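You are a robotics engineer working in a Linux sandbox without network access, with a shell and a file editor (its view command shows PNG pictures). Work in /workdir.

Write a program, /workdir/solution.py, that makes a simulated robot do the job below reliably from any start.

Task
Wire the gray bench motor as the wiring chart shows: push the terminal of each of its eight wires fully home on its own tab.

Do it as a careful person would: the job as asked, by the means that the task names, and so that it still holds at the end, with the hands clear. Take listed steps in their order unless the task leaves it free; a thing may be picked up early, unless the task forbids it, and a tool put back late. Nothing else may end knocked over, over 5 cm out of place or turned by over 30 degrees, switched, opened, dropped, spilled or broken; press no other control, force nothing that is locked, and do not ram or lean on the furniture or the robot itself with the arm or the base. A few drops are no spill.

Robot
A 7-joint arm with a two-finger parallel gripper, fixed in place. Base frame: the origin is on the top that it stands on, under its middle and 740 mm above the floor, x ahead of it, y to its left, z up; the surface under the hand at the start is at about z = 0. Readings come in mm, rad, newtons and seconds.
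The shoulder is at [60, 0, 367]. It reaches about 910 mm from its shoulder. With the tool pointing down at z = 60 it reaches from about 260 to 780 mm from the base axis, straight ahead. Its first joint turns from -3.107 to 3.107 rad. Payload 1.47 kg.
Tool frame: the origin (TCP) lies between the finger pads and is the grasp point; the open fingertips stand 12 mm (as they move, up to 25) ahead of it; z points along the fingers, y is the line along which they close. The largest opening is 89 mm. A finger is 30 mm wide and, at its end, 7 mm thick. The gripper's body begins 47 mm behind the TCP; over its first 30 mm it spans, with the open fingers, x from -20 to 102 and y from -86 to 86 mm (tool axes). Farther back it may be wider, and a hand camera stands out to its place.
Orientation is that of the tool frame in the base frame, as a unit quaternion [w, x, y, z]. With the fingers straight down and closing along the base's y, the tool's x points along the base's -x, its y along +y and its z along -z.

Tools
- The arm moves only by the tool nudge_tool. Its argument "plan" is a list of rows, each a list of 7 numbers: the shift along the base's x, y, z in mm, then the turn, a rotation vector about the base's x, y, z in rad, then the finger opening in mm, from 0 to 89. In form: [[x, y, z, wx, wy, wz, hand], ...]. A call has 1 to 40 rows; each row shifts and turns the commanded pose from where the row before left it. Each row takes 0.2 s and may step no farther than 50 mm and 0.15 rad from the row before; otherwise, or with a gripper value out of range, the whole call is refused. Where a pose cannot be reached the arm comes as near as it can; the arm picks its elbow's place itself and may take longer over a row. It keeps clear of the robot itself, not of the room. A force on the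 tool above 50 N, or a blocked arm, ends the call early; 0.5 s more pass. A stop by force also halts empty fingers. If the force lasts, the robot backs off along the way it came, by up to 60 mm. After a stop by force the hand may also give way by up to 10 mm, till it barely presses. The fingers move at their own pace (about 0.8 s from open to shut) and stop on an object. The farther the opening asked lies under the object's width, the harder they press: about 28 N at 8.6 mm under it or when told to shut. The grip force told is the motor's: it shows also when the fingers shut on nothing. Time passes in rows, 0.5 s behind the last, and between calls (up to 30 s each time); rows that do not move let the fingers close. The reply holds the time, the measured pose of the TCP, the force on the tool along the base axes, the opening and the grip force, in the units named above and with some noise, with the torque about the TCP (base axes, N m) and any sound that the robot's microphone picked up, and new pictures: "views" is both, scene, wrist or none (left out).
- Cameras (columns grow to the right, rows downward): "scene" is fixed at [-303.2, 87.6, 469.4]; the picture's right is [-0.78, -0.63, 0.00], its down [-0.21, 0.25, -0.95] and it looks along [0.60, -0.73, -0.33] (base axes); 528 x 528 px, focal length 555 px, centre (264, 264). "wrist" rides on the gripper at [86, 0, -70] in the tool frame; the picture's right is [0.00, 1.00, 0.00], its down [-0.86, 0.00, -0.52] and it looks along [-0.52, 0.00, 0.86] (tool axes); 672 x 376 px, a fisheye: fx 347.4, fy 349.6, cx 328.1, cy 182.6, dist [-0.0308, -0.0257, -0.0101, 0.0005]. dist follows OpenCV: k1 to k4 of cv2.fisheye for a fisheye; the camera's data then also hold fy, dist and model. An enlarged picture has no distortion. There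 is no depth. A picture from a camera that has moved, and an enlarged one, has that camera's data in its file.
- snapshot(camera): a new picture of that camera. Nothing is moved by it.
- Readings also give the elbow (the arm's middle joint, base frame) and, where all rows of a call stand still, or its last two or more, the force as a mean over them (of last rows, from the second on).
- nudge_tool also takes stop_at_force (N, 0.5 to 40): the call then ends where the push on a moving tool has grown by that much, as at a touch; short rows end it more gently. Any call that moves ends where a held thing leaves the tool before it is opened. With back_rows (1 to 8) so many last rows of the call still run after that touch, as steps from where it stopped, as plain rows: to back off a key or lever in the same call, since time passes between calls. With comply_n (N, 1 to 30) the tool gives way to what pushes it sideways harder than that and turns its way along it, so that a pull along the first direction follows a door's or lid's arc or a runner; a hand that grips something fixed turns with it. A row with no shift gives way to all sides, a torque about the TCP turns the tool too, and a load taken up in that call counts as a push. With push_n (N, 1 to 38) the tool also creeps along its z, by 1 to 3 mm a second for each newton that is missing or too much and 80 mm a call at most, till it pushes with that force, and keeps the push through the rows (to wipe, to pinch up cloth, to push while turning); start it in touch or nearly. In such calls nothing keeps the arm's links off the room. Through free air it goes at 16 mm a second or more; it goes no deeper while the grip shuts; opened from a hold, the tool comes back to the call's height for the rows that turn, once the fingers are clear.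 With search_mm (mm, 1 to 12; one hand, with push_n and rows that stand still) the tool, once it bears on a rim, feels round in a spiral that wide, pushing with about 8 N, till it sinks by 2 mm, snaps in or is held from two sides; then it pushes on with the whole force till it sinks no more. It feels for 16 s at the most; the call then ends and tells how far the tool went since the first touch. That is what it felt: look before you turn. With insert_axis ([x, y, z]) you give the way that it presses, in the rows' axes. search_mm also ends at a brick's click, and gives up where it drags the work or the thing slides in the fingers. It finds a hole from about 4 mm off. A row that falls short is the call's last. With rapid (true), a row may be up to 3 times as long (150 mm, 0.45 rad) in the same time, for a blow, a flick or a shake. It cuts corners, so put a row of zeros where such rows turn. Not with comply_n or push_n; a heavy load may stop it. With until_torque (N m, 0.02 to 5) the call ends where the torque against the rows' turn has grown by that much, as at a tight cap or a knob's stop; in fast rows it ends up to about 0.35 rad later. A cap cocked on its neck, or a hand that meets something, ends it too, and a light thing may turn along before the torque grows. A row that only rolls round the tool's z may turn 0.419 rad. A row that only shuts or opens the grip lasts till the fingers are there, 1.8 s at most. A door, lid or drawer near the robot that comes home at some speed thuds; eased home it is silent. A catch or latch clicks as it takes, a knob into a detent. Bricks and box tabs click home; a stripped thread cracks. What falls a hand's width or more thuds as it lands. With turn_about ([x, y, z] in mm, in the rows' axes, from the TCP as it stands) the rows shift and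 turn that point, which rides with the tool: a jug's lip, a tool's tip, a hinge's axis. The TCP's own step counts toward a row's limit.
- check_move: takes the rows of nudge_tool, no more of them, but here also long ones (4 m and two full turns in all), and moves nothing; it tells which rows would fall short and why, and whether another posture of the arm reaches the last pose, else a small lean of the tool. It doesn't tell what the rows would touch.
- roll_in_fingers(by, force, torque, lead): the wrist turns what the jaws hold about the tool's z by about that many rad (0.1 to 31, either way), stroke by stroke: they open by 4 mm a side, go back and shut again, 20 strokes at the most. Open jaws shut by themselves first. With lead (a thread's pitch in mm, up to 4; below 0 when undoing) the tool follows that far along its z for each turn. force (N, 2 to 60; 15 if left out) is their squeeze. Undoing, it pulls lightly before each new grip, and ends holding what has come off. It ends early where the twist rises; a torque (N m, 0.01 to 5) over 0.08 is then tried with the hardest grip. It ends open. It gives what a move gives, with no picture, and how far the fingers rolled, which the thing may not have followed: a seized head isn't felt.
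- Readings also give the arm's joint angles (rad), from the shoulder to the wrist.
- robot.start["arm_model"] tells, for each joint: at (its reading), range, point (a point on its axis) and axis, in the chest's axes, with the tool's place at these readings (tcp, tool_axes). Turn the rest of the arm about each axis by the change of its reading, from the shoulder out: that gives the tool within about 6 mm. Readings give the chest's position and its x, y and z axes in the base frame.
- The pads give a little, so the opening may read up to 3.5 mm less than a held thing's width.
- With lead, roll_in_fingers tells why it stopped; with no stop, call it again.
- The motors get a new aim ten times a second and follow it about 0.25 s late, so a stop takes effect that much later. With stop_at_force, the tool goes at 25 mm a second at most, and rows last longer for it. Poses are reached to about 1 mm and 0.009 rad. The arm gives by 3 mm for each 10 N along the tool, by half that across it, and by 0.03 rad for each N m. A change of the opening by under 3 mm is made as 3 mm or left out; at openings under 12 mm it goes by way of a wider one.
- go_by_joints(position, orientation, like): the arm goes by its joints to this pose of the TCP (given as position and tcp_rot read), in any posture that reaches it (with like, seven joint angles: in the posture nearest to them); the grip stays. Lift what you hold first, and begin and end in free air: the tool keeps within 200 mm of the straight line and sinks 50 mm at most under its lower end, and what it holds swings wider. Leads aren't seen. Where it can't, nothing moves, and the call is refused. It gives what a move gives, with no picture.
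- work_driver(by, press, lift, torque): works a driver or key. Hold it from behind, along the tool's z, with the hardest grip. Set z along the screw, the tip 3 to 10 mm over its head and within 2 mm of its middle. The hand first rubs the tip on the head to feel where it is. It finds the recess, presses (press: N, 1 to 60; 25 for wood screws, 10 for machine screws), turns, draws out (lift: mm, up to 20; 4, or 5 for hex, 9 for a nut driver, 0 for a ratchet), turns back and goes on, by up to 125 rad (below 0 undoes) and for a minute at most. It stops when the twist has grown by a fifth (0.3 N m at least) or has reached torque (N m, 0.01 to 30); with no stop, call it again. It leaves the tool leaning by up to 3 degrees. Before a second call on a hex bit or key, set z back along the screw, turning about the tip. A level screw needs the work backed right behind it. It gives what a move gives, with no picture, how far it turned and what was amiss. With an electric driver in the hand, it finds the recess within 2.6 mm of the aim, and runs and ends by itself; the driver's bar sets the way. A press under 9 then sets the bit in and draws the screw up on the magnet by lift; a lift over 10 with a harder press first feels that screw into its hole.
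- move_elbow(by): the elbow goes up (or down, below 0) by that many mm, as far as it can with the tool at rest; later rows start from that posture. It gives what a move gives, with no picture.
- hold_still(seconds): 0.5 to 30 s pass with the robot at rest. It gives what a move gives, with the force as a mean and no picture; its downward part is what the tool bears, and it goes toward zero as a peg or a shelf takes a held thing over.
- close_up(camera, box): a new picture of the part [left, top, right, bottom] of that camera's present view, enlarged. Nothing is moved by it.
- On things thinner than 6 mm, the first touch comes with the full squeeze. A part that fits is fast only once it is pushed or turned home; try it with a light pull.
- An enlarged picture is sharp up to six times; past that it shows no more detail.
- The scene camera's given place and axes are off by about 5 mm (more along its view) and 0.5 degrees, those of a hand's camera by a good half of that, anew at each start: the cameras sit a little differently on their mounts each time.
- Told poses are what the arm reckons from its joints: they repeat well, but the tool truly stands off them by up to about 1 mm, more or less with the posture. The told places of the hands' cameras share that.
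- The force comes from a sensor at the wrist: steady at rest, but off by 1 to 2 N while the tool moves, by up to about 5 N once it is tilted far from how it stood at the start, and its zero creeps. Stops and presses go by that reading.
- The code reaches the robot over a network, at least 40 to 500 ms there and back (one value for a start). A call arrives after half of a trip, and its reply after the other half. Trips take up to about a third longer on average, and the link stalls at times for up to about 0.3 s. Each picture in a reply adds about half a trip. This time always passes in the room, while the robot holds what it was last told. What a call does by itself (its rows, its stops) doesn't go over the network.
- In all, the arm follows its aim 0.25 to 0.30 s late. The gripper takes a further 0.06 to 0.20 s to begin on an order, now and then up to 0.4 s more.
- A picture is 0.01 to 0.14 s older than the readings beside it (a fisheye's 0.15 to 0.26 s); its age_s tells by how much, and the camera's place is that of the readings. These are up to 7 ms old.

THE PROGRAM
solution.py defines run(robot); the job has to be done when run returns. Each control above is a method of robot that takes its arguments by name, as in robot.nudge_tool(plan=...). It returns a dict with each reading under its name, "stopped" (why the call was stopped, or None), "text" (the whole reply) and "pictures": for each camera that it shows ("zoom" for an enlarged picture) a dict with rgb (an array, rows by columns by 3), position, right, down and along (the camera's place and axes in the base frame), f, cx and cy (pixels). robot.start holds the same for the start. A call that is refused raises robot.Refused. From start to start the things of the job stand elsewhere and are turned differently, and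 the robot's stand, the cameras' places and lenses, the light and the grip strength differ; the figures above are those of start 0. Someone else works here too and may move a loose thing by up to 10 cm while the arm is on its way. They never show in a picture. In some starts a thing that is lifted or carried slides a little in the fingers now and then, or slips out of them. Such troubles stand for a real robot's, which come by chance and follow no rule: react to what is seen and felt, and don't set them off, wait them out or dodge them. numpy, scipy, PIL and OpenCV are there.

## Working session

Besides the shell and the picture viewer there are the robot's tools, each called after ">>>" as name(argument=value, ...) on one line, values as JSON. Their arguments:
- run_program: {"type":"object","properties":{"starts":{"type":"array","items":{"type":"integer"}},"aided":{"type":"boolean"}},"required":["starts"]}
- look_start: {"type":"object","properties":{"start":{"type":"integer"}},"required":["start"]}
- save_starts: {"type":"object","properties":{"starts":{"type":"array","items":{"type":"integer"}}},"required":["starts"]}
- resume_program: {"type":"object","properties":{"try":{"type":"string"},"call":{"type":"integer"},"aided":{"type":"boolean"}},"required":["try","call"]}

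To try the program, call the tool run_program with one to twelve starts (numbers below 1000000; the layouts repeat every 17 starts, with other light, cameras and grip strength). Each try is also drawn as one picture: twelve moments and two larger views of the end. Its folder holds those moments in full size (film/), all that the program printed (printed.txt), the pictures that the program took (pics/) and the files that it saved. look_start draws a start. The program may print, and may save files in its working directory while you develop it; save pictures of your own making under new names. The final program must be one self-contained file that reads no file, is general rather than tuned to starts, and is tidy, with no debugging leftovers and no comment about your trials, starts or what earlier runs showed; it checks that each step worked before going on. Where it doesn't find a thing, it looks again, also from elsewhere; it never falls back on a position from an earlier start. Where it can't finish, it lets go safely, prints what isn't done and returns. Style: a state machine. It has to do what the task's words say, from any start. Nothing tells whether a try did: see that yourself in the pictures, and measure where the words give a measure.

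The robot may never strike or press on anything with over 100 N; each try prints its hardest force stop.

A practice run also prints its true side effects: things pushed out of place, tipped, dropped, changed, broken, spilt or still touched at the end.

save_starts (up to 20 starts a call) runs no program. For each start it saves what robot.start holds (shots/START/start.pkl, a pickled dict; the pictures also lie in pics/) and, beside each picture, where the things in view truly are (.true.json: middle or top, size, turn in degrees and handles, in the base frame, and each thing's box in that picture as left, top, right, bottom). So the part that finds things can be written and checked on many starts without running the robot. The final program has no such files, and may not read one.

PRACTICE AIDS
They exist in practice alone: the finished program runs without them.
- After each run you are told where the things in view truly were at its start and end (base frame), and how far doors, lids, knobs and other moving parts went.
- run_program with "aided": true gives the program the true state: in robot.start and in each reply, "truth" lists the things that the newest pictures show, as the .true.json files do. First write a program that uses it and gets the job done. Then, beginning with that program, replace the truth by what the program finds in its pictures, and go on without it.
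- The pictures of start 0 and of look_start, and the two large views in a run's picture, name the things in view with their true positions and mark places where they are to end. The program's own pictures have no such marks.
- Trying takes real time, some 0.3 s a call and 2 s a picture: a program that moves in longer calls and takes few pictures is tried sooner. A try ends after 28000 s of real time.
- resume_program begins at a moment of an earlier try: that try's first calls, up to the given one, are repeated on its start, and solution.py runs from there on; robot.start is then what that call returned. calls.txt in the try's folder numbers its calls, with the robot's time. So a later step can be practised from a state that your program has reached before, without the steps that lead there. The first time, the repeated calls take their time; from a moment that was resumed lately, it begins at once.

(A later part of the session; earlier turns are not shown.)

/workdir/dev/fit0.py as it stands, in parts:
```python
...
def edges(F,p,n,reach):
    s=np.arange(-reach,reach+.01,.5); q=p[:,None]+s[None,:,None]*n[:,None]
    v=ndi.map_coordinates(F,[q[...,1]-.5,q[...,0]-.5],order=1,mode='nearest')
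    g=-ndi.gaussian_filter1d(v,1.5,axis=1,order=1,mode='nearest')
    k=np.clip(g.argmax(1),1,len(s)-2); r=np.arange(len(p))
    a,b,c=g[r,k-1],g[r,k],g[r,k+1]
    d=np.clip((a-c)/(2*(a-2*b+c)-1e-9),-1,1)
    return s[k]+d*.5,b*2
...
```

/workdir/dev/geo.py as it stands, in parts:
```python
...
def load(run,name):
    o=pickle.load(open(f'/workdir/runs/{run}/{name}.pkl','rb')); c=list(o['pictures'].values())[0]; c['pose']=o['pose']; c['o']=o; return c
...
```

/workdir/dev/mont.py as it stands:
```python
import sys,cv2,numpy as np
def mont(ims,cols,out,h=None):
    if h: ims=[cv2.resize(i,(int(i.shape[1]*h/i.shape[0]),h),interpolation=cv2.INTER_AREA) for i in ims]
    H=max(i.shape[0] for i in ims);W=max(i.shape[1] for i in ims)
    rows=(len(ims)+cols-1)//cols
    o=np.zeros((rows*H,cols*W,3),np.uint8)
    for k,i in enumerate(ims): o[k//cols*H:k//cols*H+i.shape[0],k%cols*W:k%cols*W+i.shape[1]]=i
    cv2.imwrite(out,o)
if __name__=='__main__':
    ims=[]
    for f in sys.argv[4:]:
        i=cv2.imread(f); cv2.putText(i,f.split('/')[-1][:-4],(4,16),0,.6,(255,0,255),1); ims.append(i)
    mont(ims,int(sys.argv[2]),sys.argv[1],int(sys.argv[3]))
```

View /workdir/v/a.png

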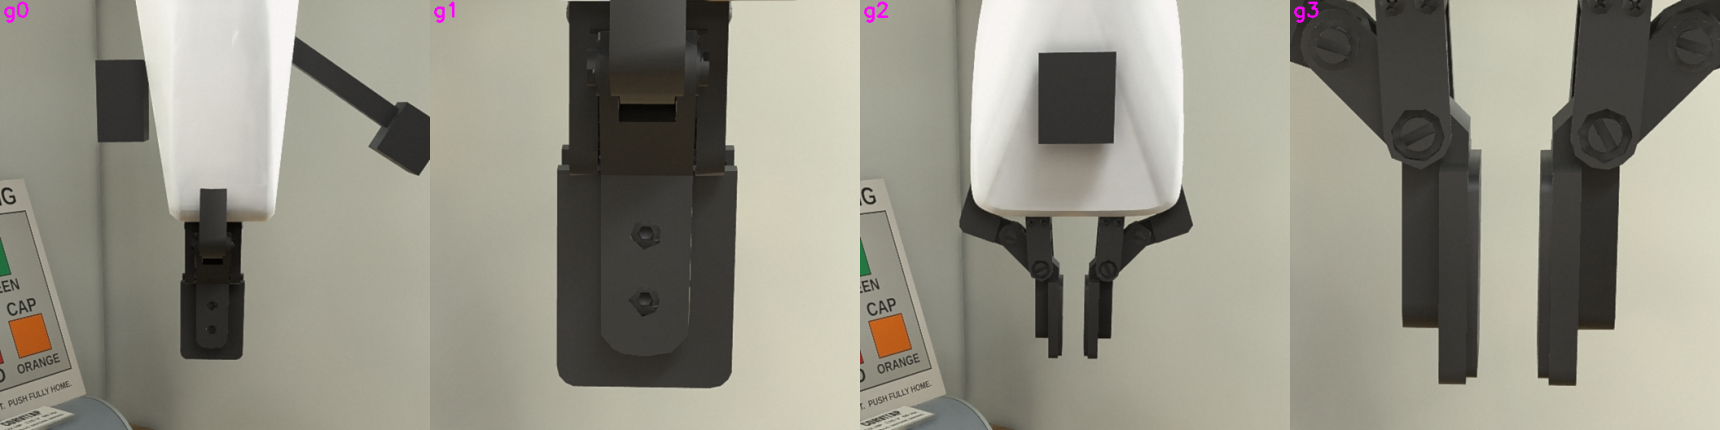

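```bash
mkdir -p /workdir/src && cd /workdir/src && cat > 10_model.py <<'E'
"""Wires the bench motor: every spade terminal goes onto the tab that the chart gives for its colour.

Lengths are in mm and angles in degrees unless a name says otherwise. Once the motor is found, all
places are in the motor frame: its origin is on the table under the middle of the lower row of tabs,
x points into the motor, y to the left and z up.
"""
import itertools
from dataclasses import dataclass

import cv2
import numpy as np
from scipy import ndimage
from scipy.optimize import least_squares
from scipy.spatial.transform import Rotation


# ---------------------------------------------------------------- geometry

class Pose:
    """A rigid transform."""

    def __init__(self, p=(0, 0, 0), R=None):
        self.p = np.array(p, float)
        self.R = np.eye(3) if R is None else np.array(R, float)

    def __call__(self, points):
        return np.asarray(points, float) @ self.R.T + self.p

    def __matmul__(self, other):
        return Pose(self(other.p), self.R @ other.R)

    def inverse(self):
        return Pose(-self.p @ self.R, self.R.T)

    def shifted(self, by):
        return Pose(self.p + by, self.R)

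    def at_height(self, z):
        return Pose([self.p[0], self.p[1], z], self.R)

    def varied(self, change):
        """This pose after a shift and a rotation vector (rad), both in its own axes."""
        return self @ Pose(change[:3], Rotation.from_rotvec(change[3:6]).as_matrix())


def turn(axis, angle):
    return Rotation.from_euler(axis, angle, degrees=True).as_matrix()


def turn_between(start, end):
    return Rotation.from_matrix(end @ start.T).as_rotvec()


def bearing(vector):
    return float(np.degrees(np.arctan2(vector[1], vector[0])))


def wrapped(angle, around=0.0):
    return (angle - around + 180) % 360 - 180 + around


def unit(vector):
    return vector / (np.linalg.norm(vector, axis=-1, keepdims=True) + 1e-12)


def facing(yaw, tilt=0.0):
    """Tool axes with the fingers down and the camera looking along yaw; tilt swings the tips ahead."""
    return turn('z', yaw) @ turn('y', -tilt) @ np.diag([-1.0, 1.0, -1.0])


def corners(box):
    """The corners of a box (x0, x1, y0, y1, z0, z1)."""
    return np.array(list(itertools.product(box[0:2], box[2:4], box[4:6])), float)


# ---------------------------------------------------------------- the shapes of motor, terminal and hand

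# Feet of the tabs in the chart's order: the lower row from the left, then the upper row from the left.
TABS = np.array([[0, 45, 56], [0, 15, 56], [0, -15, 56], [0, -45, 56],
                 [0, 58, 98], [0, 28, 98], [0, -2, 98], [0, -34, 98]], float)
TAB_MIDDLES = TABS + [-2.5, 0, 0]
TAB_PLATE = corners((0, 0.8, -5.8, 5.8, -3.6, 3.6))
TAB_BLADE = np.vstack([corners((-8.3, 0, -3.1, 3.1, -0.4, 0.4)), corners((-9.5, -9.4, -2.1, 2.1, -0.2, 0.2))])
TAB_STRAP = corners((0.3, 0.8, 0, 30, -1.7, 1.7)) + TABS[6]
MOTOR_BOXES = [(5, 170, -105, 105, 25, 132), (25, 170, -125, 125, 0, 165), (-1, 6, -62, 72, 43, 125)]

FINGER_REACH = ([0, 20, 35, 60, 89], [24.7, 24.7, 24.2, 21.0, 12.0])


def fingertip(opening):
    """How far the fingertips stand ahead of the TCP."""
    return float(np.interp(opening, *FINGER_REACH))


def hand_boxes(opening):
    """The hand as boxes in the tool frame; the first two are the finger plates."""
    half, tip = opening / 2, fingertip(opening)
    one_side = [(15, half, half + 7, tip - 37, tip),
                (7.5, half + 7, half + 14, tip - 37, tip - 5),
                (14, half + 1, half + 17, -47, tip - 35),
                (8, half + 17, half + 27, -47, tip - 39),
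                (8, half + 27, half + 39, -47, tip - 48),
                (7, half + 39, min(half + 53, 86), -62, tip - 57)]
    boxes = [(-x, x, *sorted((side * y0, side * y1)), z0, z1)
             for x, y0, y1, z0, z1 in one_side for side in (1, -1)]
    return np.array(boxes + [(-30, 30, -55, 55, -70, -47), (-34, 34, -55, 55, -110, -70),
                             (-42, 42, -55, 55, -240, -110), (-58, -30, -19, 19, -120, -81),
                             (69, 103, -22, 22, -96, -61), (34, 85, -6, 6, -140, -85)])


# ---------------------------------------------------------------- cameras

class View:
    """A picture with the pose of its camera and, for the wrist camera, of the hand in front of it."""

    def __init__(self, picture, camera, tool=None, opening=None):
        self.picture, self.camera, self.tool, self.opening = picture, camera, tool, opening
        self.rgb = picture['rgb']
        self.height, self.width = self.rgb.shape[:2]

    def project(self, points, camera=None):
        lens = self.picture
        x, y, z = np.moveaxis((camera or self.camera).inverse()(points), -1, 0)
        if lens.get('model') == 'fisheye':
            radius = np.hypot(x, y) + 1e-9
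            scale = self._distorted(np.arctan2(radius, z)) / radius
        else:
            scale = 1 / np.maximum(z, 1.0)
        return np.stack([lens['cx'] + lens['f'] * x * scale,
                         lens['cy'] + lens.get('fy', lens['f']) * y * scale], -1)

    def _distorted(self, angle):
        return angle * np.polyval([*self.picture['dist'][::-1], 1], angle ** 2)

    def rays(self, pixels):
        lens = self.picture
        flat = (np.asarray(pixels, float) - [lens['cx'], lens['cy']]) / [lens['f'], lens.get('fy', lens['f'])]
        ahead = np.ones(flat.shape[:-1])
        if lens.get('model') == 'fisheye':
            radius, angles = np.linalg.norm(flat, axis=-1) + 1e-9, np.linspace(0, 1.25, 200)
            ahead = radius / np.tan(np.interp(radius, self._distorted(angles), angles))
        return unit(np.concatenate([flat, ahead[..., None]], -1)) @ self.camera.R.T

    def on_level(self, pixels, z):
        """Where the pixels' rays come down to the height z."""
        rays = self.rays(pixels)
        return self.camera.p + rays * ((z - self.camera.p[2]) / np.minimum(rays[..., 2:], -1e-3))

    def scale(self, point):
        """Pixels for each mm at a point."""
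        return self.picture['f'] / max(self.camera.inverse()(point)[2], 1.0)

    def covered(self, solids, margin=0):
        """The mask of the pixels that these convex solids cover."""
        mask = np.zeros((self.height, self.width), np.uint8)
        for solid in solids:
            pixels = np.clip(self.project(solid) - 0.5, -1e5, 1e5)
            cv2.fillConvexPoly(mask, cv2.convexHull(np.round(pixels * 8).astype(np.int32)), 1, shift=3)
        return cv2.dilate(mask, disc(margin)) > 0

    def hand(self):
        """The parts of the hand that stand in the picture."""
        return [self.tool(corners(box)) for box in hand_boxes(self.opening)[:13]]


def disc(radius):
    size = 2 * int(round(radius)) + 1
    return cv2.getStructuringElement(cv2.MORPH_ELLIPSE, (size, size))


def sample(image, pixels, outside=0.0):
    """Values of an image between its pixels, whose middles lie at half numbers."""
    return ndimage.map_coordinates(np.asarray(image, np.float32), [pixels[..., 1] - 0.5, pixels[..., 0] - 0.5],
                                   order=1, cval=outside)


def outline(view, solids, hidden=(), gap=3.0):
    """Points on the seen outline of a union of convex solids, and the outline's normals in the picture."""
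    shapes = []
    for solid in [*solids, *hidden]:
        pixels = view.project(solid)
        ring = cv2.convexHull(pixels.astype(np.float32), returnPoints=False)[:, 0]
        sides = np.roll(pixels[ring], -1, 0) - pixels[ring]
        normals = unit(sides[:, ::-1] * [1, -1])
        normals *= np.sign(((pixels[ring] - pixels.mean(0)) * normals).sum())
        shapes.append((solid[ring], np.linalg.norm(sides, axis=1), normals, (normals * pixels[ring]).sum(1)))
    points, directions, owners = [], [], []
    for index, (ring, lengths, normals, _) in enumerate(shapes[:len(solids)]):
        for start, end, length, normal in zip(ring, np.roll(ring, -1, 0), lengths, normals):
            count = min(int(length / gap), 60)
            points += [start + (end - start) * (k + 1) / (count + 1) for k in range(count)]
            directions += [normal] * count
            owners += [index] * count
    points, directions = np.reshape(points, (-1, 3)), np.reshape(directions, (-1, 2))
    pixels = view.project(points)
    seen = ((pixels > 4) & (pixels < [view.width - 4, view.height - 4])).all(1)
    for index, (_, _, normals, offsets) in enumerate(shapes):
        margin = 1.5 if index < len(solids) else 4.0
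        seen &= ((pixels @ normals.T - offsets).max(1) > margin) | (np.array(owners) == index)
    return points[seen], directions[seen]


def falling_edges(image, pixels, normals, reach):
    """The steepest fall of the image along each normal: its pixel and its slope."""
    steps = np.arange(-reach - 1, reach + 1.01, 0.5)
    profiles = sample(image, pixels[:, None] + steps[None, :, None] * normals[:, None])
    fall = -2 * ndimage.gaussian_filter1d(profiles, 1.5, axis=1, order=1, mode='nearest')
    rows, best = np.arange(len(pixels)), fall[:, 1:-1].argmax(1) + 1
    before, peak, after = fall[rows, best - 1], fall[rows, best], fall[rows, best + 1]
    fraction = np.clip((after - before) / np.maximum(2 * (2 * peak - before - after), 1e-9), -1, 1)
    return pixels + (steps[best] + 0.5 * fraction)[:, None] * normals, peak


def peaks(image, radius, floor, count):
    """The pixels of the strongest local maxima."""
    rows, columns = np.nonzero((image >= cv2.dilate(image, disc(radius))) & (image > floor))
    order = np.argsort(-image[rows, columns])[:count]
    return np.stack([columns[order], rows[order]], 1) + 0.5


E
cat > 20_motor.py <<'E'
# ---------------------------------------------------------------- finding the motor

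def wire_fans(views):
    """Places on the table where thin lines of several wire colours lie together, the likeliest first."""
    cell, cells = 15.0, 120
    seen = np.zeros((3, cells, cells), np.float32)
    for view in views:
        rgb = cv2.GaussianBlur(view.rgb.astype(np.float32), (0, 0), 0.6) + 8
        for channel, lead in enumerate((1.9, 1.08, 1.15)):
            mask = (rgb[..., channel] > lead * np.delete(rgb, channel, 2).max(2)).astype(np.uint8)
            wide = cv2.dilate(cv2.erode(mask, disc(4)), disc(12))
            places = view.on_level(np.argwhere(mask > wide)[:, ::-1] + 0.5, 2.0)
            index = np.floor(places[:, :2] / cell + cells / 2).astype(int)
            index = index[((index >= 0) & (index < cells)).all(1)]
            seen[channel, index[:, 1], index[:, 0]] = 1
    nearby = [cv2.filter2D(layer, -1, disc(150 / cell).astype(np.float32)) for layer in seen]
    score = cv2.GaussianBlur(np.prod(np.clip(nearby, 0.5, 30), axis=0), (0, 0), 3)
    places = (peaks(score, 12, 20, 3) - cells / 2) * cell
    return [place for place in places if 250 < np.linalg.norm(place) < 760]


def brassiness(view):
    rgb = view.rgb.astype(np.float32)
    return (rgb[..., 0] + rgb[..., 1]) / 2 - rgb[..., 2]


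def brass_spots(view, scale):
    """How much each pixel looks like the middle of a brass piece of a tab's size."""
    smooth = cv2.GaussianBlur(brassiness(view), (0, 0), 2.2 * scale)
    size = 2 * int(7.5 * scale) + 1
    spots = cv2.morphologyEx(smooth, cv2.MORPH_TOPHAT, np.ones((size, size), np.uint8))
    return np.where(view.covered(view.hand()), 0, spots).astype(np.float32)


def find_board(view):
    """The motor frame from the pattern of the tabs in a picture taken from above, or None."""
    scale = view.picture['f'] / (view.camera.p[2] - TABS[:, 2].mean())
    spots = peaks(brass_spots(view, scale), 8 * scale, 14, 90)
    best, best_score = None, 5.0
    for left, right in ((0, 3), (0, 2), (1, 3), (4, 6), (5, 7)):
        places = view.on_level(spots, TABS[left, 2])
        spans = np.linalg.norm(places[:, None] - places[None], axis=2)
        for i, j in np.argwhere(abs(spans / (TABS[left, 1] - TABS[right, 1]) - 1) < 0.07):
            R = turn('z', bearing(places[i] - places[j]) - 90)
            frame = Pose((places[i] + places[j] - R @ (TAB_MIDDLES[left] + TAB_MIDDLES[right])) / 2, R)
            if frame.inverse()(view.camera.p)[0] > -20:
                continue
            misses = np.linalg.norm(view.project(frame(TAB_MIDDLES))[:, None] - spots, axis=2).min(1) / scale
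            score = np.exp(-(misses / 3.5) ** 2).sum()
            if score > best_score:
                best, best_score = frame, score
    note('find_board', round(best_score, 2), len(spots))  #DEV
    return best


class Calibration:
    """Fits the motor frame and the error of the wrist camera's mount to the outlines of the tabs."""

    SOLIDS = [shape + foot for foot in TABS for shape in (TAB_PLATE, TAB_BLADE)]
    # Expected sizes of the unknowns: frame shift and turn, mount shift and turn, swelling of outlines.
    SPREAD = np.array([30, 30, 0.3, 0.001, 0.001, 0.2, 4, 4, 6, 0.015, 0.015, 0.015, 0.3])

    def __init__(self, frame):
        self.first_guess = frame
        self.unknowns = np.zeros(13)
        self.told, self.edges = [], []

    @property
    def frame(self):
        return self.first_guess.varied(self.unknowns[:6])

    @property
    def mount(self):
        return self.unknowns[6:12]

    def _corrected(self, told):
        back = self.frame.inverse()
        return View(told.picture, back @ told.camera.varied(self.mount), back @ told.tool, told.opening)

    def _measure(self, told, reach, shift=0.0):
        view = self._corrected(told)
        points, normals = outline(view, self.SOLIDS, [TAB_STRAP, *view.hand()], gap=2.0)
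        scale = view.scale(TABS.mean(0))
        pixels, slope = falling_edges(brassiness(view), view.project(points) + shift, normals, reach * scale)
        sharp = slope > 6
        return points[sharp], normals[sharp] / scale, pixels[sharp]

    def _misses(self, unknowns):
        back = self.first_guess.varied(unknowns[:6]).inverse()
        return [((told.project(points, back @ told.camera.varied(unknowns[6:12])) - pixels) * normals).sum(1)
                + unknowns[12] for told, (points, normals, pixels) in zip(self.told, self.edges)]

    def _solve(self):
        def residuals(unknowns):
            misses = np.concatenate(self._misses(unknowns))
            return np.r_[misses / (1 + (misses / 0.15) ** 2) ** 0.35, unknowns / self.SPREAD]
        self.unknowns = least_squares(residuals, self.unknowns, x_scale=self.SPREAD, max_nfev=25).x

    def add(self, told):
        """Takes in a view, posed as the robot told it; returns whether the tabs were found in it."""
        view = self._corrected(told)
        scale = view.scale(TABS.mean(0))
        steps = np.arange(-16, 16.1, 0.5) * scale
        shifts = np.stack(np.meshgrid(steps, steps), -1).reshape(-1, 1, 2)
        match = np.sqrt(sample(brass_spots(view, scale), view.project(TAB_MIDDLES) + shifts)).sum(1)
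        before = self.unknowns
        self.told.append(told)
        self.edges.append(self._measure(told, 2.0, shifts[match.argmax()]))
        for reach in (1.2, 0.6):
            self._solve()
            self.edges[-1] = self._measure(told, reach)
        self._solve()
        misses = abs(self._misses(self.unknowns)[-1])
        note('calib', len(misses), np.round([np.median(abs(m)) for m in self._misses(self.unknowns)], 3), np.round(self.unknowns * np.r_[1, 1, 1, 57.3, 57.3, 57.3, 1, 1, 1, 57.3, 57.3, 57.3, 1], 2))  #DEV
        if (misses < 0.25).sum() > max(60, 0.6 * len(misses)):
            return True
        del self.told[-1], self.edges[-1]
        self.unknowns = before
        return False


E
cd /workdir && cat > dev/lib.py <<'E'
import glob,sys,pickle,json
sys.path.insert(0,'/workdir/dev')
from mont import mont
def note(*a): print(*a)
for _f in sorted(glob.glob('/workdir/src/[0-8]*.py')): exec(compile(open(_f).read(),_f,'exec'))
np.set_printoptions(suppress=True,precision=2,linewidth=170)
def cam_pose(c): return Pose(c['position'],np.stack([c['right'],c['down'],c['along']],1))
def true_frame(things):
    T={t['name']:t for t in things}
    w=np.array(max(T['white motor wire']['corners'],key=lambda p:p[2])); r=np.array(max(T['yellow motor wire']['corners'],key=lambda p:p[2]))
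    H=round((bearing(w-r)-90)/90)*90; R=turn('z',H); o=w-R@[4.5,82.5,0]; o[2]=0
    return Pose(o,R)
def things(s):
    L=[]
    for f in glob.glob(f'/workdir/shots/{s%17}/pics/*.true.json'): L+=json.load(open(f))['things']
    return L
E
python - <<'E'
import sys; sys.path.insert(0,'/workdir/dev')
from lib import *
for s in range(17):
    o=pickle.load(open(f'/workdir/shots/{s}/start.pkl','rb')); F=true_frame(things(s)).inverse()
    V=[View(c,cam_pose(c)) for c in o['pictures'].values()]
    print(s,[[F([*p,0])[:2].round().tolist() for p in wire_fans(v)] for v in (V,V[:1],V[1:])])
E
```

```text
0 [[[-42.0, -12.0]], [[-42.0, -27.0]], [[-57.0, 18.0]]]
1 [[[-37.0, -12.0]], [[-52.0, -12.0]], [[53.0, -42.0]]]
2 [[[13.0, -67.0]], [[43.0, -82.0]], [[-107.0, 23.0]]]
3 [[[-7.0, -37.0], [83.0, 488.0], [-502.0, 863.0]], [[-7.0, -37.0]], [[-7.0, -7.0], [83.0, 488.0], [-502.0, 863.0]]]
4 [[[-32.0, 13.0], [58.0, 493.0], [-377.0, 838.0]], [[-62.0, -2.0], [103.0, 553.0]], [[-17.0, 13.0], [58.0, 478.0], [-377.0, 838.0]]]
5 [[[-22.0, -17.0]], [[-82.0, -2.0]], [[-22.0, -17.0]]]
6 [[[-37.0, -27.0], [98.0, 423.0]], [[-37.0, 3.0], [233.0, 333.0]], [[-52.0, 18.0], [68.0, 498.0]]]
7 [[[-37.0, -42.0]], [[-37.0, -42.0]], [[-52.0, 3.0]]]
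8 [[[-62.0, 8.0], [58.0, 488.0]], [[-62.0, 8.0], [58.0, 488.0]], [[-62.0, -7.0], [73.0, 503.0]]]
9 [[[-22.0, -82.0], [-172.0, 1178.0]], [[-22.0, -82.0]], [[-172.0, 1178.0]]]
10 [[[-42.0, 8.0], [-702.0, 473.0]], [[-87.0, 23.0]], [[-72.0, 8.0], [-702.0, 473.0]]]
11 [[[-57.0, -12.0], [-762.0, 273.0]], [[-42.0, -12.0]], [[-762.0, 273.0], [-87.0, 3.0]]]
12 [[[-62.0, 18.0], [73.0, 483.0], [-422.0, 978.0]], [[-77.0, 18.0], [73.0, 558.0]], [[-47.0, 18.0], [-422.0, 978.0]]]
13 [[[-32.0, -2.0], [-332.0, 928.0]], [[-62.0, 13.0]], [[-32.0, 13.0], [-332.0, 928.0]]]
14 [[[-37.0, -32.0], [218.0, 433.0]], [[-67.0, -32.0], [233.0, 433.0]], [[-7.0, -2.0]]]
15 [[[-52.0, 3.0], [-547.0, 903.0]], [[-82.0, -12.0]], [[-67.0, -12.0], [-547.0, 903.0]]]
16 [[[-47.0, -42.0], [-497.0, 843.0], [-92.0, 1173.0]], [[-32.0, -42.0]], [[-62.0, 33.0], [-497.0, 843.0], [-92.0, 1173.0]]]
```

```bash
cd /workdir && sed -i 's/enumerate((1.9, 1.08, 1.15))/enumerate((1.9, 1.12, 1.35))/' src/20_motor.py && python - <<'E'
import sys; sys.path.insert(0,'/workdir/dev')
from lib import *
for s in range(17):
    o=pickle.load(open(f'/workdir/shots/{s}/start.pkl','rb')); F=true_frame(things(s)).inverse()
    V=[View(c,cam_pose(c)) for c in o['pictures'].values()]
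    print(s,[[F([*p,0])[:2].round().tolist() for p in wire_fans(v)] for v in (V,V[:1],V[1:])])
# swatch triangulation
obs={}
for s in range(17):
    o=pickle.load(open(f'/workdir/shots/{s}/start.pkl','rb')); F=true_frame(things(s)).inverse()
    c=o['pictures']['scene']; v=View(c,F@cam_pose(c)); rgb=c['rgb'].astype(float)+8
    for ch,lead in enumerate((2.8,1.25,1.5)):
        m=cv2.erode((rgb[...,ch]>lead*np.delete(rgb,ch,2).max(2)).astype(np.uint8),disc(2))
        n,l,st,ce=cv2.connectedComponentsWithStats(m)
        if n>1:
            k=1+st[1:,4].argmax()
            if st[k,4]>150: obs.setdefault(ch,[]).append((s,v.camera.p,v.rays(ce[k]+.5)))
for ch,L in obs.items():
    f=lambda P:np.concatenate([np.cross(P-o,d) for s,o,d in L])
    P=least_squares(f,[190,0,270],loss='cauchy',f_scale=8).x
    print(ch,P,[(s,int(np.linalg.norm(np.cross(P-o,d)))) for s,o,d in L])
E
```

```text
0 [[[-57.0, -12.0]], [[-57.0, -12.0]], [[-72.0, 3.0]]]
1 [[[-82.0, -12.0]], [[-82.0, -12.0]], []]
2 [[[-47.0, -22.0]], [[28.0, -52.0]], [[-107.0, 23.0]]]
3 [[[-22.0, -7.0], [-37.0, 518.0]], [[-22.0, -7.0]], [[-37.0, 518.0], [-37.0, 8.0]]]
4 [[[-47.0, 13.0], [58.0, 508.0]], [[-62.0, 13.0], [73.0, 568.0]], [[-47.0, 13.0], [58.0, 493.0]]]
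5 [[[-52.0, 523.0], [-82.0, 13.0]], [[-97.0, 13.0]], [[-67.0, 508.0], [-52.0, -2.0]]]
6 [[[-22.0, 3.0], [-37.0, 528.0]], [[-37.0, 18.0]], [[-37.0, 528.0], [-37.0, 18.0]]]
7 [[[-52.0, -12.0], [-52.0, 513.0]], [[-67.0, -12.0]], [[-67.0, 18.0], [-52.0, 513.0]]]
8 [[[-47.0, 533.0], [-62.0, 23.0]], [[-62.0, 8.0], [-2.0, 443.0]], [[-47.0, 533.0], [-62.0, 8.0]]]
9 [[[-37.0, -52.0]], [[-37.0, -67.0]], []]
10 [[[-87.0, 23.0]], [[-102.0, 23.0]], [[-72.0, 8.0]]]
11 [[[-57.0, 3.0]], [[-57.0, 3.0]], [[-87.0, 3.0]]]
12 [[[-77.0, 33.0]], [[-107.0, 18.0]], [[-47.0, 513.0], [-77.0, 33.0]]]
13 [[[-62.0, 28.0], [-47.0, 508.0]], [[-77.0, 28.0]], [[-62.0, 28.0], [-47.0, 523.0]]]
14 [[[-52.0, -17.0], [188.0, 493.0]], [[-82.0, -17.0], [203.0, 448.0]], [[-7.0, -2.0]]]
15 [[[-67.0, 3.0]], [[-67.0, -12.0]], [[-67.0, -12.0]]]
16 [[[-77.0, 3.0]], [[-62.0, 3.0]], [[-77.0, 33.0]]]
0 [233.66 -52.07 200.26] [(0, 5), (1, 6), (2, 3), (3, 6), (4, 3), (5, 1), (6, 11), (7, 4), (8, 7), (9, 10), (10, 4), (11, 2), (12, 9), (13, 10), (14, 12), (15, 2), (16, 2)]
1 [ 270.95 -105.48  299.6 ] [(0, 5), (1, 6), (2, 4), (3, 3), (4, 3), (5, 2), (6, 11), (7, 3), (8, 6), (9, 10), (10, 3), (11, 4), (12, 9), (13, 10), (14, 12), (15, 2), (16, 1)]
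2 [271.07 -15.51 299.67] [(0, 5), (1, 6), (2, 4), (3, 3), (4, 3), (5, 2), (6, 10), (7, 3), (8, 6), (9, 10), (10, 3), (11, 4), (12, 9), (13, 9), (14, 12), (15, 1), (16, 1)]
```

```bash
cd /workdir && sed -i 's/wide = cv2.dilate(cv2.erode(mask, disc(4)), disc(12))/wide = cv2.dilate(cv2.erode(mask, disc(3)), disc(12))/; s/np.clip(nearby, 0.5, 30)/np.clip(nearby, 0.5, np.reshape([8, 40, 30], (3, 1, 1)))/' src/20_motor.py && python - <<'E'
import sys; sys.path.insert(0,'/workdir/dev')
from lib import *
for s in range(17):
    o=pickle.load(open(f'/workdir/shots/{s}/start.pkl','rb')); F=true_frame(things(s)).inverse()
    V=[View(c,cam_pose(c)) for c in o['pictures'].values()]
    print(s,[[F([*p,0])[:2].round().tolist() for p in wire_fans(v)] for v in (V,V[:1],V[1:])])
o=pickle.load(open('/workdir/runs/010_start0/yellow_p.pkl','rb')); print(o['pose'].keys()); print(o['pose']['text']); print({k:v for k,v in o['pictures']['zoom'].items() if k!='rgb'}); print(o['text'])
E
grep -n "HEARD" -B8 -A6 runs/010_start0/printed.txt | head -40; grep -n "short\|reach" runs/014_start10/printed.txt | head
```

```text
0 [[[-87.0, 18.0]], [[-57.0, 3.0]], [[-27.0, 18.0]]]
1 [[[-52.0, 18.0]], [[-52.0, 3.0]], []]
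2 [[[-47.0, -22.0]], [[28.0, -52.0]], [[-92.0, 23.0]]]
3 [[[-22.0, 518.0], [-37.0, 23.0]], [[8.0, -7.0]], [[-22.0, 518.0], [-22.0, 8.0]]]
4 [[[-47.0, 13.0]], [[-47.0, -2.0]], [[-17.0, 13.0]]]
5 [[[-67.0, 13.0]], [[-67.0, 13.0]], []]
6 [[[-22.0, 18.0]], [[-37.0, 18.0]], [[-22.0, 18.0]]]
7 [[[-52.0, -12.0]], [[-52.0, -27.0]], [[-37.0, 18.0]]]
8 [[[-77.0, 38.0]], [[-62.0, 23.0]], [[-47.0, 23.0]]]
9 [[[-52.0, 23.0]], [[8.0, -52.0]], []]
10 [[[-102.0, 23.0]], [], [[-87.0, 8.0]]]
11 [[[-57.0, 18.0]], [[-27.0, 18.0]], []]
12 [[[-92.0, 48.0]], [[-107.0, 18.0]], [[-32.0, 33.0]]]
13 [[[-62.0, 28.0]], [[-77.0, 43.0]], []]
14 [[[-67.0, -2.0], [188.0, 493.0]], [[-82.0, -2.0], [203.0, 448.0]], [[-7.0, -2.0]]]
15 [[[-67.0, 3.0]], [[-82.0, 3.0]], [[-52.0, 3.0]]]
16 [[[-92.0, 33.0]], [[-77.0, 3.0]], [[-77.0, 48.0]]]
74-go [ 213.  -550.   103.5] -> [213.4, -550.4, 103.5] [0.    0.002 0.006] [0.0, -0.1, -0.7] 10.7 28.0 
75-  hold [212.6, -550.3, 103.6] [0.    0.002 0.004] [-0.08, 0.04, -0.52] [-0.01, -0.01, 0.0] 10.7 28.0
76-go [ 219.  -550.    78.5] -> [219.7, -550.2, 78.4] [0.    0.002 0.006] [-0.1, 0.1, -0.1] 10.7 27.7 
77-  hold [219.2, -550.1, 78.5] [0.    0.002 0.004] [-0.14, -0.01, -0.14] [0.0, -0.01, -0.01] 10.7 27.6
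78-go [ 235.  -549.9   78.5] -> [227.0, -550.0, 77.9] [ 0.002  0.012 -0.002] [-8.9, 1.8, 0.8] 10.7 28.0 
79-go [ 238.5 -549.4   78.7] -> [228.1, -549.8, 77.8] [ 0.     0.022 -0.004] [-11.7, 2.1, 1.8] 10.7 27.7 
80-go [ 242.  -548.7   79. ] -> [228.5, -549.7, 77.5] [ 0.002  0.02  -0.012] [-14.9, 1.2, 0.2] 10.7 27.8 
81-go [ 245.5 -548.4   79.1] -> [232.8, -549.6, 77.8] [-0.002  0.02  -0.016] [-13.7, -0.4, -0.4] 10.7 28.4 
82:HEARD snap [-0.01, 0.3, -0.01]
83-go [ 232.8 -549.6   77.8] -> [232.9, -549.7, 77.9] [-0.004  0.004  0.002] [-0.6, -0.6, -0.5] 10.7 27.7 
84-go [ 229.8 -549.6   77.8] -> [232.8, -549.7, 77.8] [-0.006  0.     0.004] [2.9, -2.1, -1.7] 10.7 28.1 
85-go [ 232.8 -549.6   77.8] -> [232.7, -549.5, 77.8] [-0.004  0.     0.004] [0.0, -0.1, -0.3] 17.6 0.1 
86-go [ 229.8 -549.6   89.8] -> [229.7, -549.8, 89.9] [-0.006 -0.002  0.004] [0.0, 0.0, -0.2] 17.6 0.1 
87-go [ 199.8 -549.6  109.8] -> [200.3, -550.0, 110.4] [-0.006  0.     0.004] [-0.1, 0.1, -0.2] 17.6 0.0 
88-  hold [200.3, -549.9, 110.4] [-0.006  0.     0.004] [-0.11, 0.11, -0.27] [-0.03, -0.04, -0.01] 17.6 0.1Traceback (most recent call last):
  File "<stdin>", line 7, in <module>
FileNotFoundError: [Errno 2] No such file or directory: '/workdir/runs/010_start0/yellow_p.pkl'
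```

```bash
cd /workdir && ls runs/010_start0 | head -30; python - <<'E'
import pickle
o=pickle.load(open('/workdir/runs/010_start0/orange_p.pkl','rb')); print(o['pose'].keys()); print(o['pose']['text']); print({k:v for k,v in o['pictures']['zoom'].items() if k!='rgb'}); print(o['text']); print(o.keys())
E
sed -n 1,30p runs/014_start10/printed.txt | cut -c1-220; head -12 runs/014_start10/calls.txt | cut -c1-250
```

```text
calls.txt
film
film.png
o0.pkl
o0s.pkl
o1.pkl
o1s.pkl
o2.pkl
o2s.pkl
o3.pkl
o3s.pkl
orange_a.pkl
orange_d.pkl
orange_g.pkl
orange_h.pkl
orange_l.pkl
orange_p.pkl
orange_ps.pkl
pics
printed.txt
red_a.pkl
red_d.pkl
red_g.pkl
red_h.pkl
red_l.pkl
red_p.pkl
red_ps.pkl
solution.py
dict_keys(['stopped', 'text', 'time_s', 'position', 'tcp_rot', 'ft_force', 'mean force', 'ft_torque', 'width', 'grip_force', 'joint angles', 'elbow', 'chest position', 'chest axes', 'stops so far', 'truth'])
time_s: 99.7
position: [219.2, -550.1, 78.5]
tcp_rot: [-0.001, -0.002, 1.0, 0.0]
ft_force: [-0.1, 0.1, -0.2]
mean force: [-0.14, -0.01, -0.14]
ft_torque: [0.0, -0.01, -0.01]
width: 10.7
grip_force: 27.6
joint angles: [-1.367, 0.712, 0.086, 1.794, -0.096, 0.639, 1.913]
elbow: [111.0, -224.9, 554.9]
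chest position: [0.0, 0.0, 366.8]
chest axes: [[1.0, 0.0, 0.0], [0.0, 1.0, 0.0], [0.0, 0.0, 1.0]]
stops so far: 1, the hardest at 50 N
{'position': array([ 132.8, -550.8,  148.4]), 'right': array([-0.0037,  1.    , -0.0014]), 'down': array([0.8571, 0.0038, 0.5152]), 'along': array([ 5.152e-01,  7.000e-04, -8.571e-01]), 'f': 1816.6, 'cx': 336.7, 'cy': -285.0, 'age_s': 0.228}
5.23 times; it has an f, cx and cy of its own
dict_keys(['stopped', 'text', '5.23 times; it has an f, cx and cy of its own', 'truth', 'pictures', 'pose'])
go [405.5  59.5 300. ] -> [346.1, 127.2, 335.4] [-0.164  0.165 -0.395] [0.1, 0.2, -0.5] 88.8 0.0 
  hold [346.3, 126.4, 335.6] [-0.166  0.166 -0.398] [-0.07, 0.36, -0.28] [-0.02, 0.0, 0.0] 88.8 0.1
go [405.5 169.5 230. ] -> [346.4, 235.6, 264.8] [-0.173 -0.288 -0.32 ] [-0.2, -0.6, 0.1] 88.8 0.1 
  hold [346.1, 235.7, 264.8] [-0.169 -0.288 -0.317] [-0.25, -0.4, 0.12] [0.06, 0.0, 0.02] 88.8 0.0
go [405.5 184.5 130. ] -> [346.5, 251.2, 165.7] [-0.171 -0.166 -0.397] [0.2, -0.2, -0.3] 88.8 0.1 
go [405.5 214.5 100. ] -> [334.9, 268.5, 144.8] [-0.191 -0.137 -0.347] [0.1, -3.9, 3.1] 88.1 0.0 stopped in row 1: the force on the tool passed its limit at 
  hold [335.1, 266.8, 145.9] [ 0.    -0.001 -0.012] [1.38, -1.94, 2.09] [0.02, 0.01, 0.03] 88.8 0.0
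go [405.5 159.5 110. ] -> [405.3, 158.7, 110.7] [ 0.003 -0.004 -0.008] [0.1, -0.1, 0.0] 17.3 0.0 
go [457. 170.  73.] -> [411.4, 159.6, 106.3] [-0.044 -0.232 -1.623] [-0.1, -0.1, 0.1] 17.3 0.1 
  hold [411.4, 159.6, 106.4] [-0.044 -0.232 -1.625] [0.02, -0.17, 0.07] [0.02, 0.0, 0.01] 17.3 0.1
[2.222, -1.206, -1.686, 2.438, -1.545, 1.391, -3.061] [268.9, -188.0, 465.9]
go [464.  142.4  73. ] -> [411.5, 158.7, 106.6] [-0.042 -0.236 -1.66 ] [0.0, 0.3, 0.2] 17.3 0.0 
  hold [411.5, 158.6, 106.5] [-0.042 -0.236 -1.66 ] [-0.04, 0.1, 0.1] [-0.01, -0.04, 0.01] 17.3 0.0
[2.217, -1.223, -1.681, 2.44, -1.553, 1.408, -3.063] [269.1, -190.1, 462.0]
go [447.   70.6  73. ] -> [411.6, 156.1, 107.1] [-0.036 -0.244 -1.679] [0.6, 0.2, 0.2] 17.3 0.2 
  hold [411.7, 156.1, 106.8] [-0.038 -0.241 -1.68 ] [0.04, -0.1, 0.02] [0.0, 0.01, 0.0] 17.3 0.0
[2.21, -1.197, -1.684, 2.447, -1.546, 1.388, -3.061] [265.9, -189.9, 468.0]
go [405.5 149.5 100. ] -> [369.9, 234.5, 134.0] [-0.245  0.024 -1.678] [0.0, 0.2, 0.0] 17.3 0.1 
go [362.  150.2  73. ] -> [325.6, 234.9, 106.7] [ 0.012  0.247 -1.684] [-0.1, 0.3, 0.1] 17.3 0.1 
  hold [326.0, 235.8, 106.9] [ 0.01   0.245 -1.684] [-0.01, 0.28, 0.01] [-0.07, 0.02, 0.01] 17.3 0.0
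[2.224, -1.035, -1.787, 2.548, -1.223, 0.862, -0.106] [257.0, -174.1, 507.1]
go [340.   70.2  73. ] -> [303.6, 155.5, 107.2] [ 0.012  0.245 -1.684] [0.0, 0.3, -0.1] 17.3 0.1 
  hold [303.5, 155.7, 107.2] [ 0.01   0.245 -1.684] [0.02, 0.43, 0.02] [-0.06, 0.01, 0.01] 17.3 0.1
[1.843, -1.014, -1.716, 2.742, -1.243, 0.88, -0.279] [177.9, -229.9, 515.2]
go [330.5 164.5  45. ] -> [293.8, 247.2, 79.1] [ 0.023  0.238 -1.683] [-0.3, -9.2, 4.9] 17.3 0.2 
[2.313, -1.047, -1.888, 2.594, -1.386, 0.789, 0.12] [273.8, -160.1, 499.0] stops so far: 1, the hardest at 64 N
go [330.5 164.5  45. ] -> [293.7, 250.1, 79.0] [ 0.112  0.219 -1.684] [0.0, 0.4, -0.1] 17.3 0.1 
[2.311, -1.002, -1.909, 2.63, -1.501, 0.703, 0.56] [269.1, -156.0, 510.2] stops so far: 1, the hardest at 64 N
go [330.5 164.5  45. ] -> [293.9, 249.8, 79.0] [ 0.179  0.168 -1.682] [-0.3, 0.5, 0.0] 17.3 0.1 
[2.316, -0.967, -1.913, 2.658, -1.627, 0.677, 1.019] [267.0, -150.9, 519.0] stops so far: 1, the hardest at 64 N
1 2.8 s nudge_tool
2 3.9 s hold_still
3 4.0 s snapshot
4 4.2 s close_up
5 6.7 s nudge_tool
6 8.0 s hold_still
7 8.1 s snapshot
8 8.3 s close_up
9 8.5 s close_up
10 9.8 s nudge_tool
11 11.2 s nudge_tool
12 12.4 s hold_still
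```

```bash
cd /workdir && python - <<'E'
import pickle
o=pickle.load(open('/workdir/runs/014_start10/chart0.pkl','rb')); print(o['pose']['text'][-300:])
E
cd src && cat > 60_arm.py <<'E'
# ---------------------------------------------------------------- the arm

class Blocked(Exception):
    """A move through free air did not arrive."""


class Arm:
    """The robot's controls and readings in a frame of choice."""

    def __init__(self, robot):
        self.robot, self.reading = robot, robot.start
        self.frame, self.mount = Pose(), np.zeros(6)
        self.opening = 89.0
        self.lens = robot.start['pictures'].get('wrist') or robot.snapshot(camera='wrist')['pictures']['wrist']
        self.eye = self.pose.inverse() @ self.told_camera(self.lens)

    @staticmethod
    def told_camera(picture):
        return Pose(picture['position'], Rotation.from_matrix(
            np.stack([picture['right'], picture['down'], picture['along']], 1)).as_matrix())

    @property
    def pose(self):
        told = Pose(self.reading['position'], Rotation.from_quat(np.roll(self.reading['tcp_rot'], -1)).as_matrix())
        return self.frame.inverse() @ told

    @property
    def force(self):
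        return np.asarray(self.reading.get('mean force', self.reading['ft_force'])) @ self.frame.R

    @property
    def width(self):
        return self.reading['width']

    def twist(self, pose):
        """About the angle that the last joint has with the tool at this pose."""
        placed = self.frame @ pose
        return wrapped(180 + bearing(placed.p - [60, 0, 0]) - bearing(-placed.R[:, 0]))

    def swing(self, start, target, twist):
        """The turn about the vertical from start to target that the last joint allows from this twist."""
        options = [self.twist(target) + full for full in (-360, 0, 360)]
        chosen = min(options, key=lambda option: abs(option - twist) + 15 * max(abs(option) - 175, 0))
        return wrapped(bearing(target.R[:, 0]) - bearing(start.R[:, 0]), twist - chosen)

    def follow(self, poses, **options):
        """Steps the commanded pose as from the first pose through the others; returns why it stopped."""
        rows = [[*(self.frame.R @ (b.p - a.p)), *(self.frame.R @ turn_between(a.R, b.R)), self.opening]
                for a, b in zip(poses, poses[1:])]
        for first in range(0, len(rows), 40):
            self.reading = self.robot.nudge_tool(plan=np.array(rows[first:first + 40]).tolist(), **options)
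            if self.reading['stopped']:
                break
        return self.reading['stopped']

    def path(self, targets, pace=40.0):
        """Poses from the present one along straight lines through the targets, at most pace apart."""
        poses = [self.pose]
        twist = wrapped(self.twist(self.pose), np.degrees(self.reading['joint angles'][6]))
        for target in targets:
            start = poses[-1]
            swing = self.swing(start, target, twist)
            twist = wrapped(self.twist(target), twist - swing)
            lean = turn_between(start.R, turn('z', -swing) @ target.R)
            angle = abs(np.radians(swing)) + np.linalg.norm(lean)
            count = int(max(np.linalg.norm(target.p - start.p) / pace, angle / 0.13)) + 1
            poses += [Pose(start.p + (target.p - start.p) * share,
                           turn('z', swing * share) @ Rotation.from_rotvec(lean * share).as_matrix() @ start.R)
                      for share in np.arange(1, count + 1) / count]
        return poses

    def move(self, *targets, opening=None, pace=40.0):
        """Goes through free air."""
        self.opening = self.opening if opening is None else opening
        stopped = self.follow(self.path(targets, pace))
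        if stopped or not self.is_at(targets[-1]):
            raise Blocked(stopped or 'the arm fell short of its aim')

    def is_at(self, target):
        return (np.linalg.norm(self.pose.p - target.p) < 4
                and np.linalg.norm(turn_between(self.pose.R, target.R)) < 0.06)

    def feel(self, target, force, pace=4.0):
        """Goes slowly toward the target; returns whether it met something on the way."""
        return bool(self.follow(self.path([target], pace), stop_at_force=force))

    def nudge(self, shift, pace=2.0, rotation=(0, 0, 0)):
        """Shifts and turns (rad) the commanded pose, also while the tool bears on something."""
        count = int(np.linalg.norm(shift) / pace) + 1
        return self.follow([Pose().varied(np.r_[shift, rotation] * k / count) for k in range(count + 1)])

    def grip(self, opening):
        self.opening = opening
        self.nudge((0, 0, 0))

    def rest(self, seconds=0.5):
        self.reading = self.robot.hold_still(seconds=seconds)

    def view(self, picture):
        camera = self.frame.inverse() @ self.told_camera(picture).varied(self.mount)
        return View(picture, camera, self.pose, self.width)

    def look(self, points):
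        """An enlarged wrist picture that holds these points, taken with the arm at rest."""
        self.rest()
        whole = View(self.lens, (self.pose @ self.eye).varied(self.mount))
        pixels, size = whole.project(points), np.array([whole.width, whole.height])
        half = np.clip(np.ptp(pixels, axis=0).max() / 2, 45, 200)
        middle = np.clip((pixels.min(0) + pixels.max(0)) / 2, [half, 30], size - [half, 30])
        reach = np.minimum(half, np.minimum(middle, size - middle))
        box = [int(value) for value in (*(middle - reach), *(middle + reach))]
        return self.view(self.robot.close_up(camera='wrist', box=box)['pictures']['zoom'])


E
cat > 70_job.py <<'E'
# ---------------------------------------------------------------- the job

TRAVEL_HEIGHT = 450.0
BOARD = corners((-10, 0, -62, 72, 45, 108))
BENCH = corners((-225, 0, -150, 150, 0, 20))
CHART = corners((215, 290, -190, 200, 150, 345))
SURVEY_POSES = [Pose([-70, 70, 225], facing(0, -20)), Pose([-70, -70, 225], facing(0, -20)),
                Pose([-155, 0, 220], facing(0, -8))]
CALIBRATION_POSES = [Pose([-110, 0, 200], facing(0, 0)), Pose([-75, 0, 120], facing(0, 0)),
                     Pose([-75, -45, 120], facing(35, 0)), Pose([-75, 55, 120], facing(-35, 0)),
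                     Pose([-50, 5, 100], facing(0, 0)), Pose([-55, 5, 90], facing(0, 25))]
CHART_POSE = Pose([-170, 0, 300], facing(0, 45))


class GiveUp(Exception):
    """The job cannot be finished."""


class Job:
    def __init__(self, robot):
        self.robot, self.arm = robot, Arm(robot)

    def travel(self, place, yaw, tilt):
        """Goes high over everything on the bench, round the base, to a place in the base frame."""
        start = self.arm.pose
        first, last = bearing(start.p), bearing(place)
        radius = min(np.linalg.norm(start.p[:2]), np.linalg.norm(place[:2]), 480)
        arc = [Pose(turn('z', angle) @ [max(radius, 330), 0, TRAVEL_HEIGHT], turn('z', angle - first) @ start.R)
               for angle in np.linspace(first, last, int(abs(last - first) / 20) + 2)]
        self.arm.move(*arc, Pose([*place[:2], TRAVEL_HEIGHT], facing(yaw, tilt)), opening=89.0)

    def board_near(self, place):
        """Looks at a place from several sides for the terminal board."""
        for side in (0, 70, -70):
            eye = np.r_[place, 0] - turn('z', bearing(place) + side) @ [150, 0, 0]
            yaw = bearing(place) + (75 if side >= 0 else -75)
            try:
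                self.travel(eye - facing(yaw, -20) @ self.arm.eye.p, yaw, -20)
            except Blocked:
                continue
            frame = find_board(self.arm.look(np.r_[place, 0] + corners((-190, 190, -190, 190, 50, 50))))
            if frame:
                return frame
        return None

    def find_motor(self):
        arm, views, tried = self.arm, [], []
        home = bearing(arm.pose.p)
        for angle in (None, 0, -55, 55, -110, 110):
            if angle is not None:
                angle = float(np.clip(home + angle, -150, 150))
                self.travel(turn('z', angle) @ [400, 0, 0], angle + 75, -20)
                arm.rest()
            for camera in ('scene', 'wrist'):
                views.append(arm.view(self.robot.snapshot(camera=camera)['pictures'][camera]))
            for place in wire_fans(views):
                if all(np.linalg.norm(place - earlier) > 60 for earlier in tried):
                    tried.append(place)
                    frame = self.board_near(place)
                    if frame:
                        arm.frame = frame
                        return self.calibrate
        raise GiveUp('the motor was not found')

    def calibrate(self):
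        arm = self.arm
        calibration = Calibration(arm.frame)
        arm.move(CALIBRATION_POSES[0].at_height(380))
        for pose in CALIBRATION_POSES:
            arm.move(pose, pace=30)
            view = arm.look(BOARD)
            told = View(view.picture, arm.told_camera(view.picture), arm.frame @ view.tool, view.opening)
            if not calibration.add(told):
                note('view rejected')  #DEV
            arm.frame, arm.mount = calibration.frame, calibration.mount
        return self.read_chart

    def read_chart(self):
        arm = self.arm
        arm.move(CALIBRATION_POSES[0], CHART_POSE)
        arm.look(CHART)
        for pose in SURVEY_POSES[::-1]:
            arm.move(pose)
            arm.look(BENCH)
        arm.move(Pose([-120, 0, 200], facing(0)), Pose([-235, 0, 70], facing(0)), opening=17)
        arm.look(arm.pose(corners((-15, 15, -20, 20, -10, 25))))
        for yaw in (0, 90, 180):
            arm.move(Pose([-235, 0, 28], facing(yaw)), pace=15)
            arm.feel(arm.pose.at_height(20), 3, 0.5)
            note('touch', arm.pose.p, arm.force)
            arm.move(arm.pose.at_height(45))
        return None

    def run(self):
        state = self.find_motor
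        while state:
            note('==', state.__name__)  #DEV
            state = state()


E
cat > 90_run.py <<'E'
def run(robot):
    Job(robot).run()
E
cat > ../dev/devtail.py <<'E'


# ---- development wrapper
import pickle as _pk, traceback as _tb, time as _tm
_LOG = open('log.txt', 'w', buffering=1)
_ST = dict(n=0, job=None, calls=0)
np.set_printoptions(suppress=True, precision=2, linewidth=200)
def note(*a):
    j = _ST['job']
    print(f"[{j.arm.reading['time_s'] if j else 0:.0f}s c{_ST['calls']}]", *a, file=_LOG)
class _Rec:
    def __init__(s, r): s._r = r; s.start = r.start; s.Refused = r.Refused; s.truth = r.start.get('truth')
    def __getattr__(s, k):
        f = getattr(s._r, k)
        def g(**kw):
            o = f(**kw); _ST['calls'] += 1
            if o.get('truth') and o.get('pictures'): s.truth = o['truth']
            if k == 'nudge_tool' and _ST['job']:
                a = _ST['job'].arm; a.reading = o; P = a.pose
                print(f"   c{_ST['calls']} n{len(kw['plan'])} w{kw['plan'][-1][6]:.0f}", P.p.round(1), f"yaw{bearing(-P.R[:,0]):.1f} tilt{np.degrees(np.arcsin(-P.R[2,0])):.1f}", 'F', a.force.round(1), o['width'], o['grip_force'], f"j7={o['joint angles'][6]:.2f}", o.get('heard') or '', (o['stopped'] or '')[:70], file=_LOG)
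            return o
        return g
_view = Arm.view
def _rview(self, picture):
    v = _view(self, picture); _ST['n'] += 1
    _pk.dump(dict(picture=picture, camera=(v.camera.p, v.camera.R), tool=(v.tool.p, v.tool.R), opening=v.opening, frame=(self.frame.p, self.frame.R), mount=self.mount, truth=self.robot.truth), open(f"v{_ST['n']:03d}.pkl", 'wb'))
    note('view', _ST['n'])
    return v
Arm.view = _rview
def run(robot):
    j = Job(_Rec(robot)); _ST['job'] = j
    try:
        (DEVMAIN if 'DEVMAIN' in globals() else Job.run)(j)
    except Exception:
        note(_tb.format_exc()); print(_tb.format_exc()[-600:])
    note('END cpu', _tm.process_time())
E
cat > ../dev/build.sh <<'E'
#!/bin/bash
# build.sh dev [extra.py] | final
cd /workdir
if [ "$1" = final ]; then cat src/*.py | grep -v '#DEV' > solution.py; else cat src/*.py dev/devtail.py $2 > solution.py; fi
python -m py_compile solution.py && wc -l solution.py
E
chmod +x ../dev/build.sh; ../dev/build.sh dev
cat >> ../dev/lib.py <<'E'
def rundir(r): return glob.glob(f'/workdir/runs/{r}')[0]
def lv(run,n):
    d=pickle.load(open(f'{rundir(run)}/v{n:03d}.pkl','rb')); v=View(d['picture'],Pose(*d['camera']),Pose(*d['tool']),d['opening']); v.frame=Pose(*d['frame']); v.mount=d['mount']; v.truth=d['truth']; return v
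def bgr(v): return np.ascontiguousarray(v.rgb[...,::-1])
def dots(im,px,col=(255,0,255),r=0):
    for p in np.reshape(px,(-1,2)): cv2.circle(im,(int(p[0]),int(p[1])),r,col,-1)
    return im
def label(im,t): cv2.putText(im,str(t),(4,24),0,.9,(255,0,255),2); return im
def show(ims,cols,h=None): mont(ims,cols,'/workdir/v/a.png',h)
E
```

```text
.0, 0.3, -0.2]
mean force: [-0.07, 0.36, -0.28]
ft_torque: [-0.02, 0.0, 0.0]
width: 88.8
grip_force: 0.1
joint angles: [1.641, -2.019, -0.976, 2.688, -1.127, 1.634, -3.06]
elbow: [123.0, -273.0, 266.9]
chest position: [-0.1, 0.2, 367.1]
chest axes: [[1.0, 0.0, 0.0], [0.0, 1.0, 0.0], [0.0, 0.0, 1.0]]
593 solution.py
```

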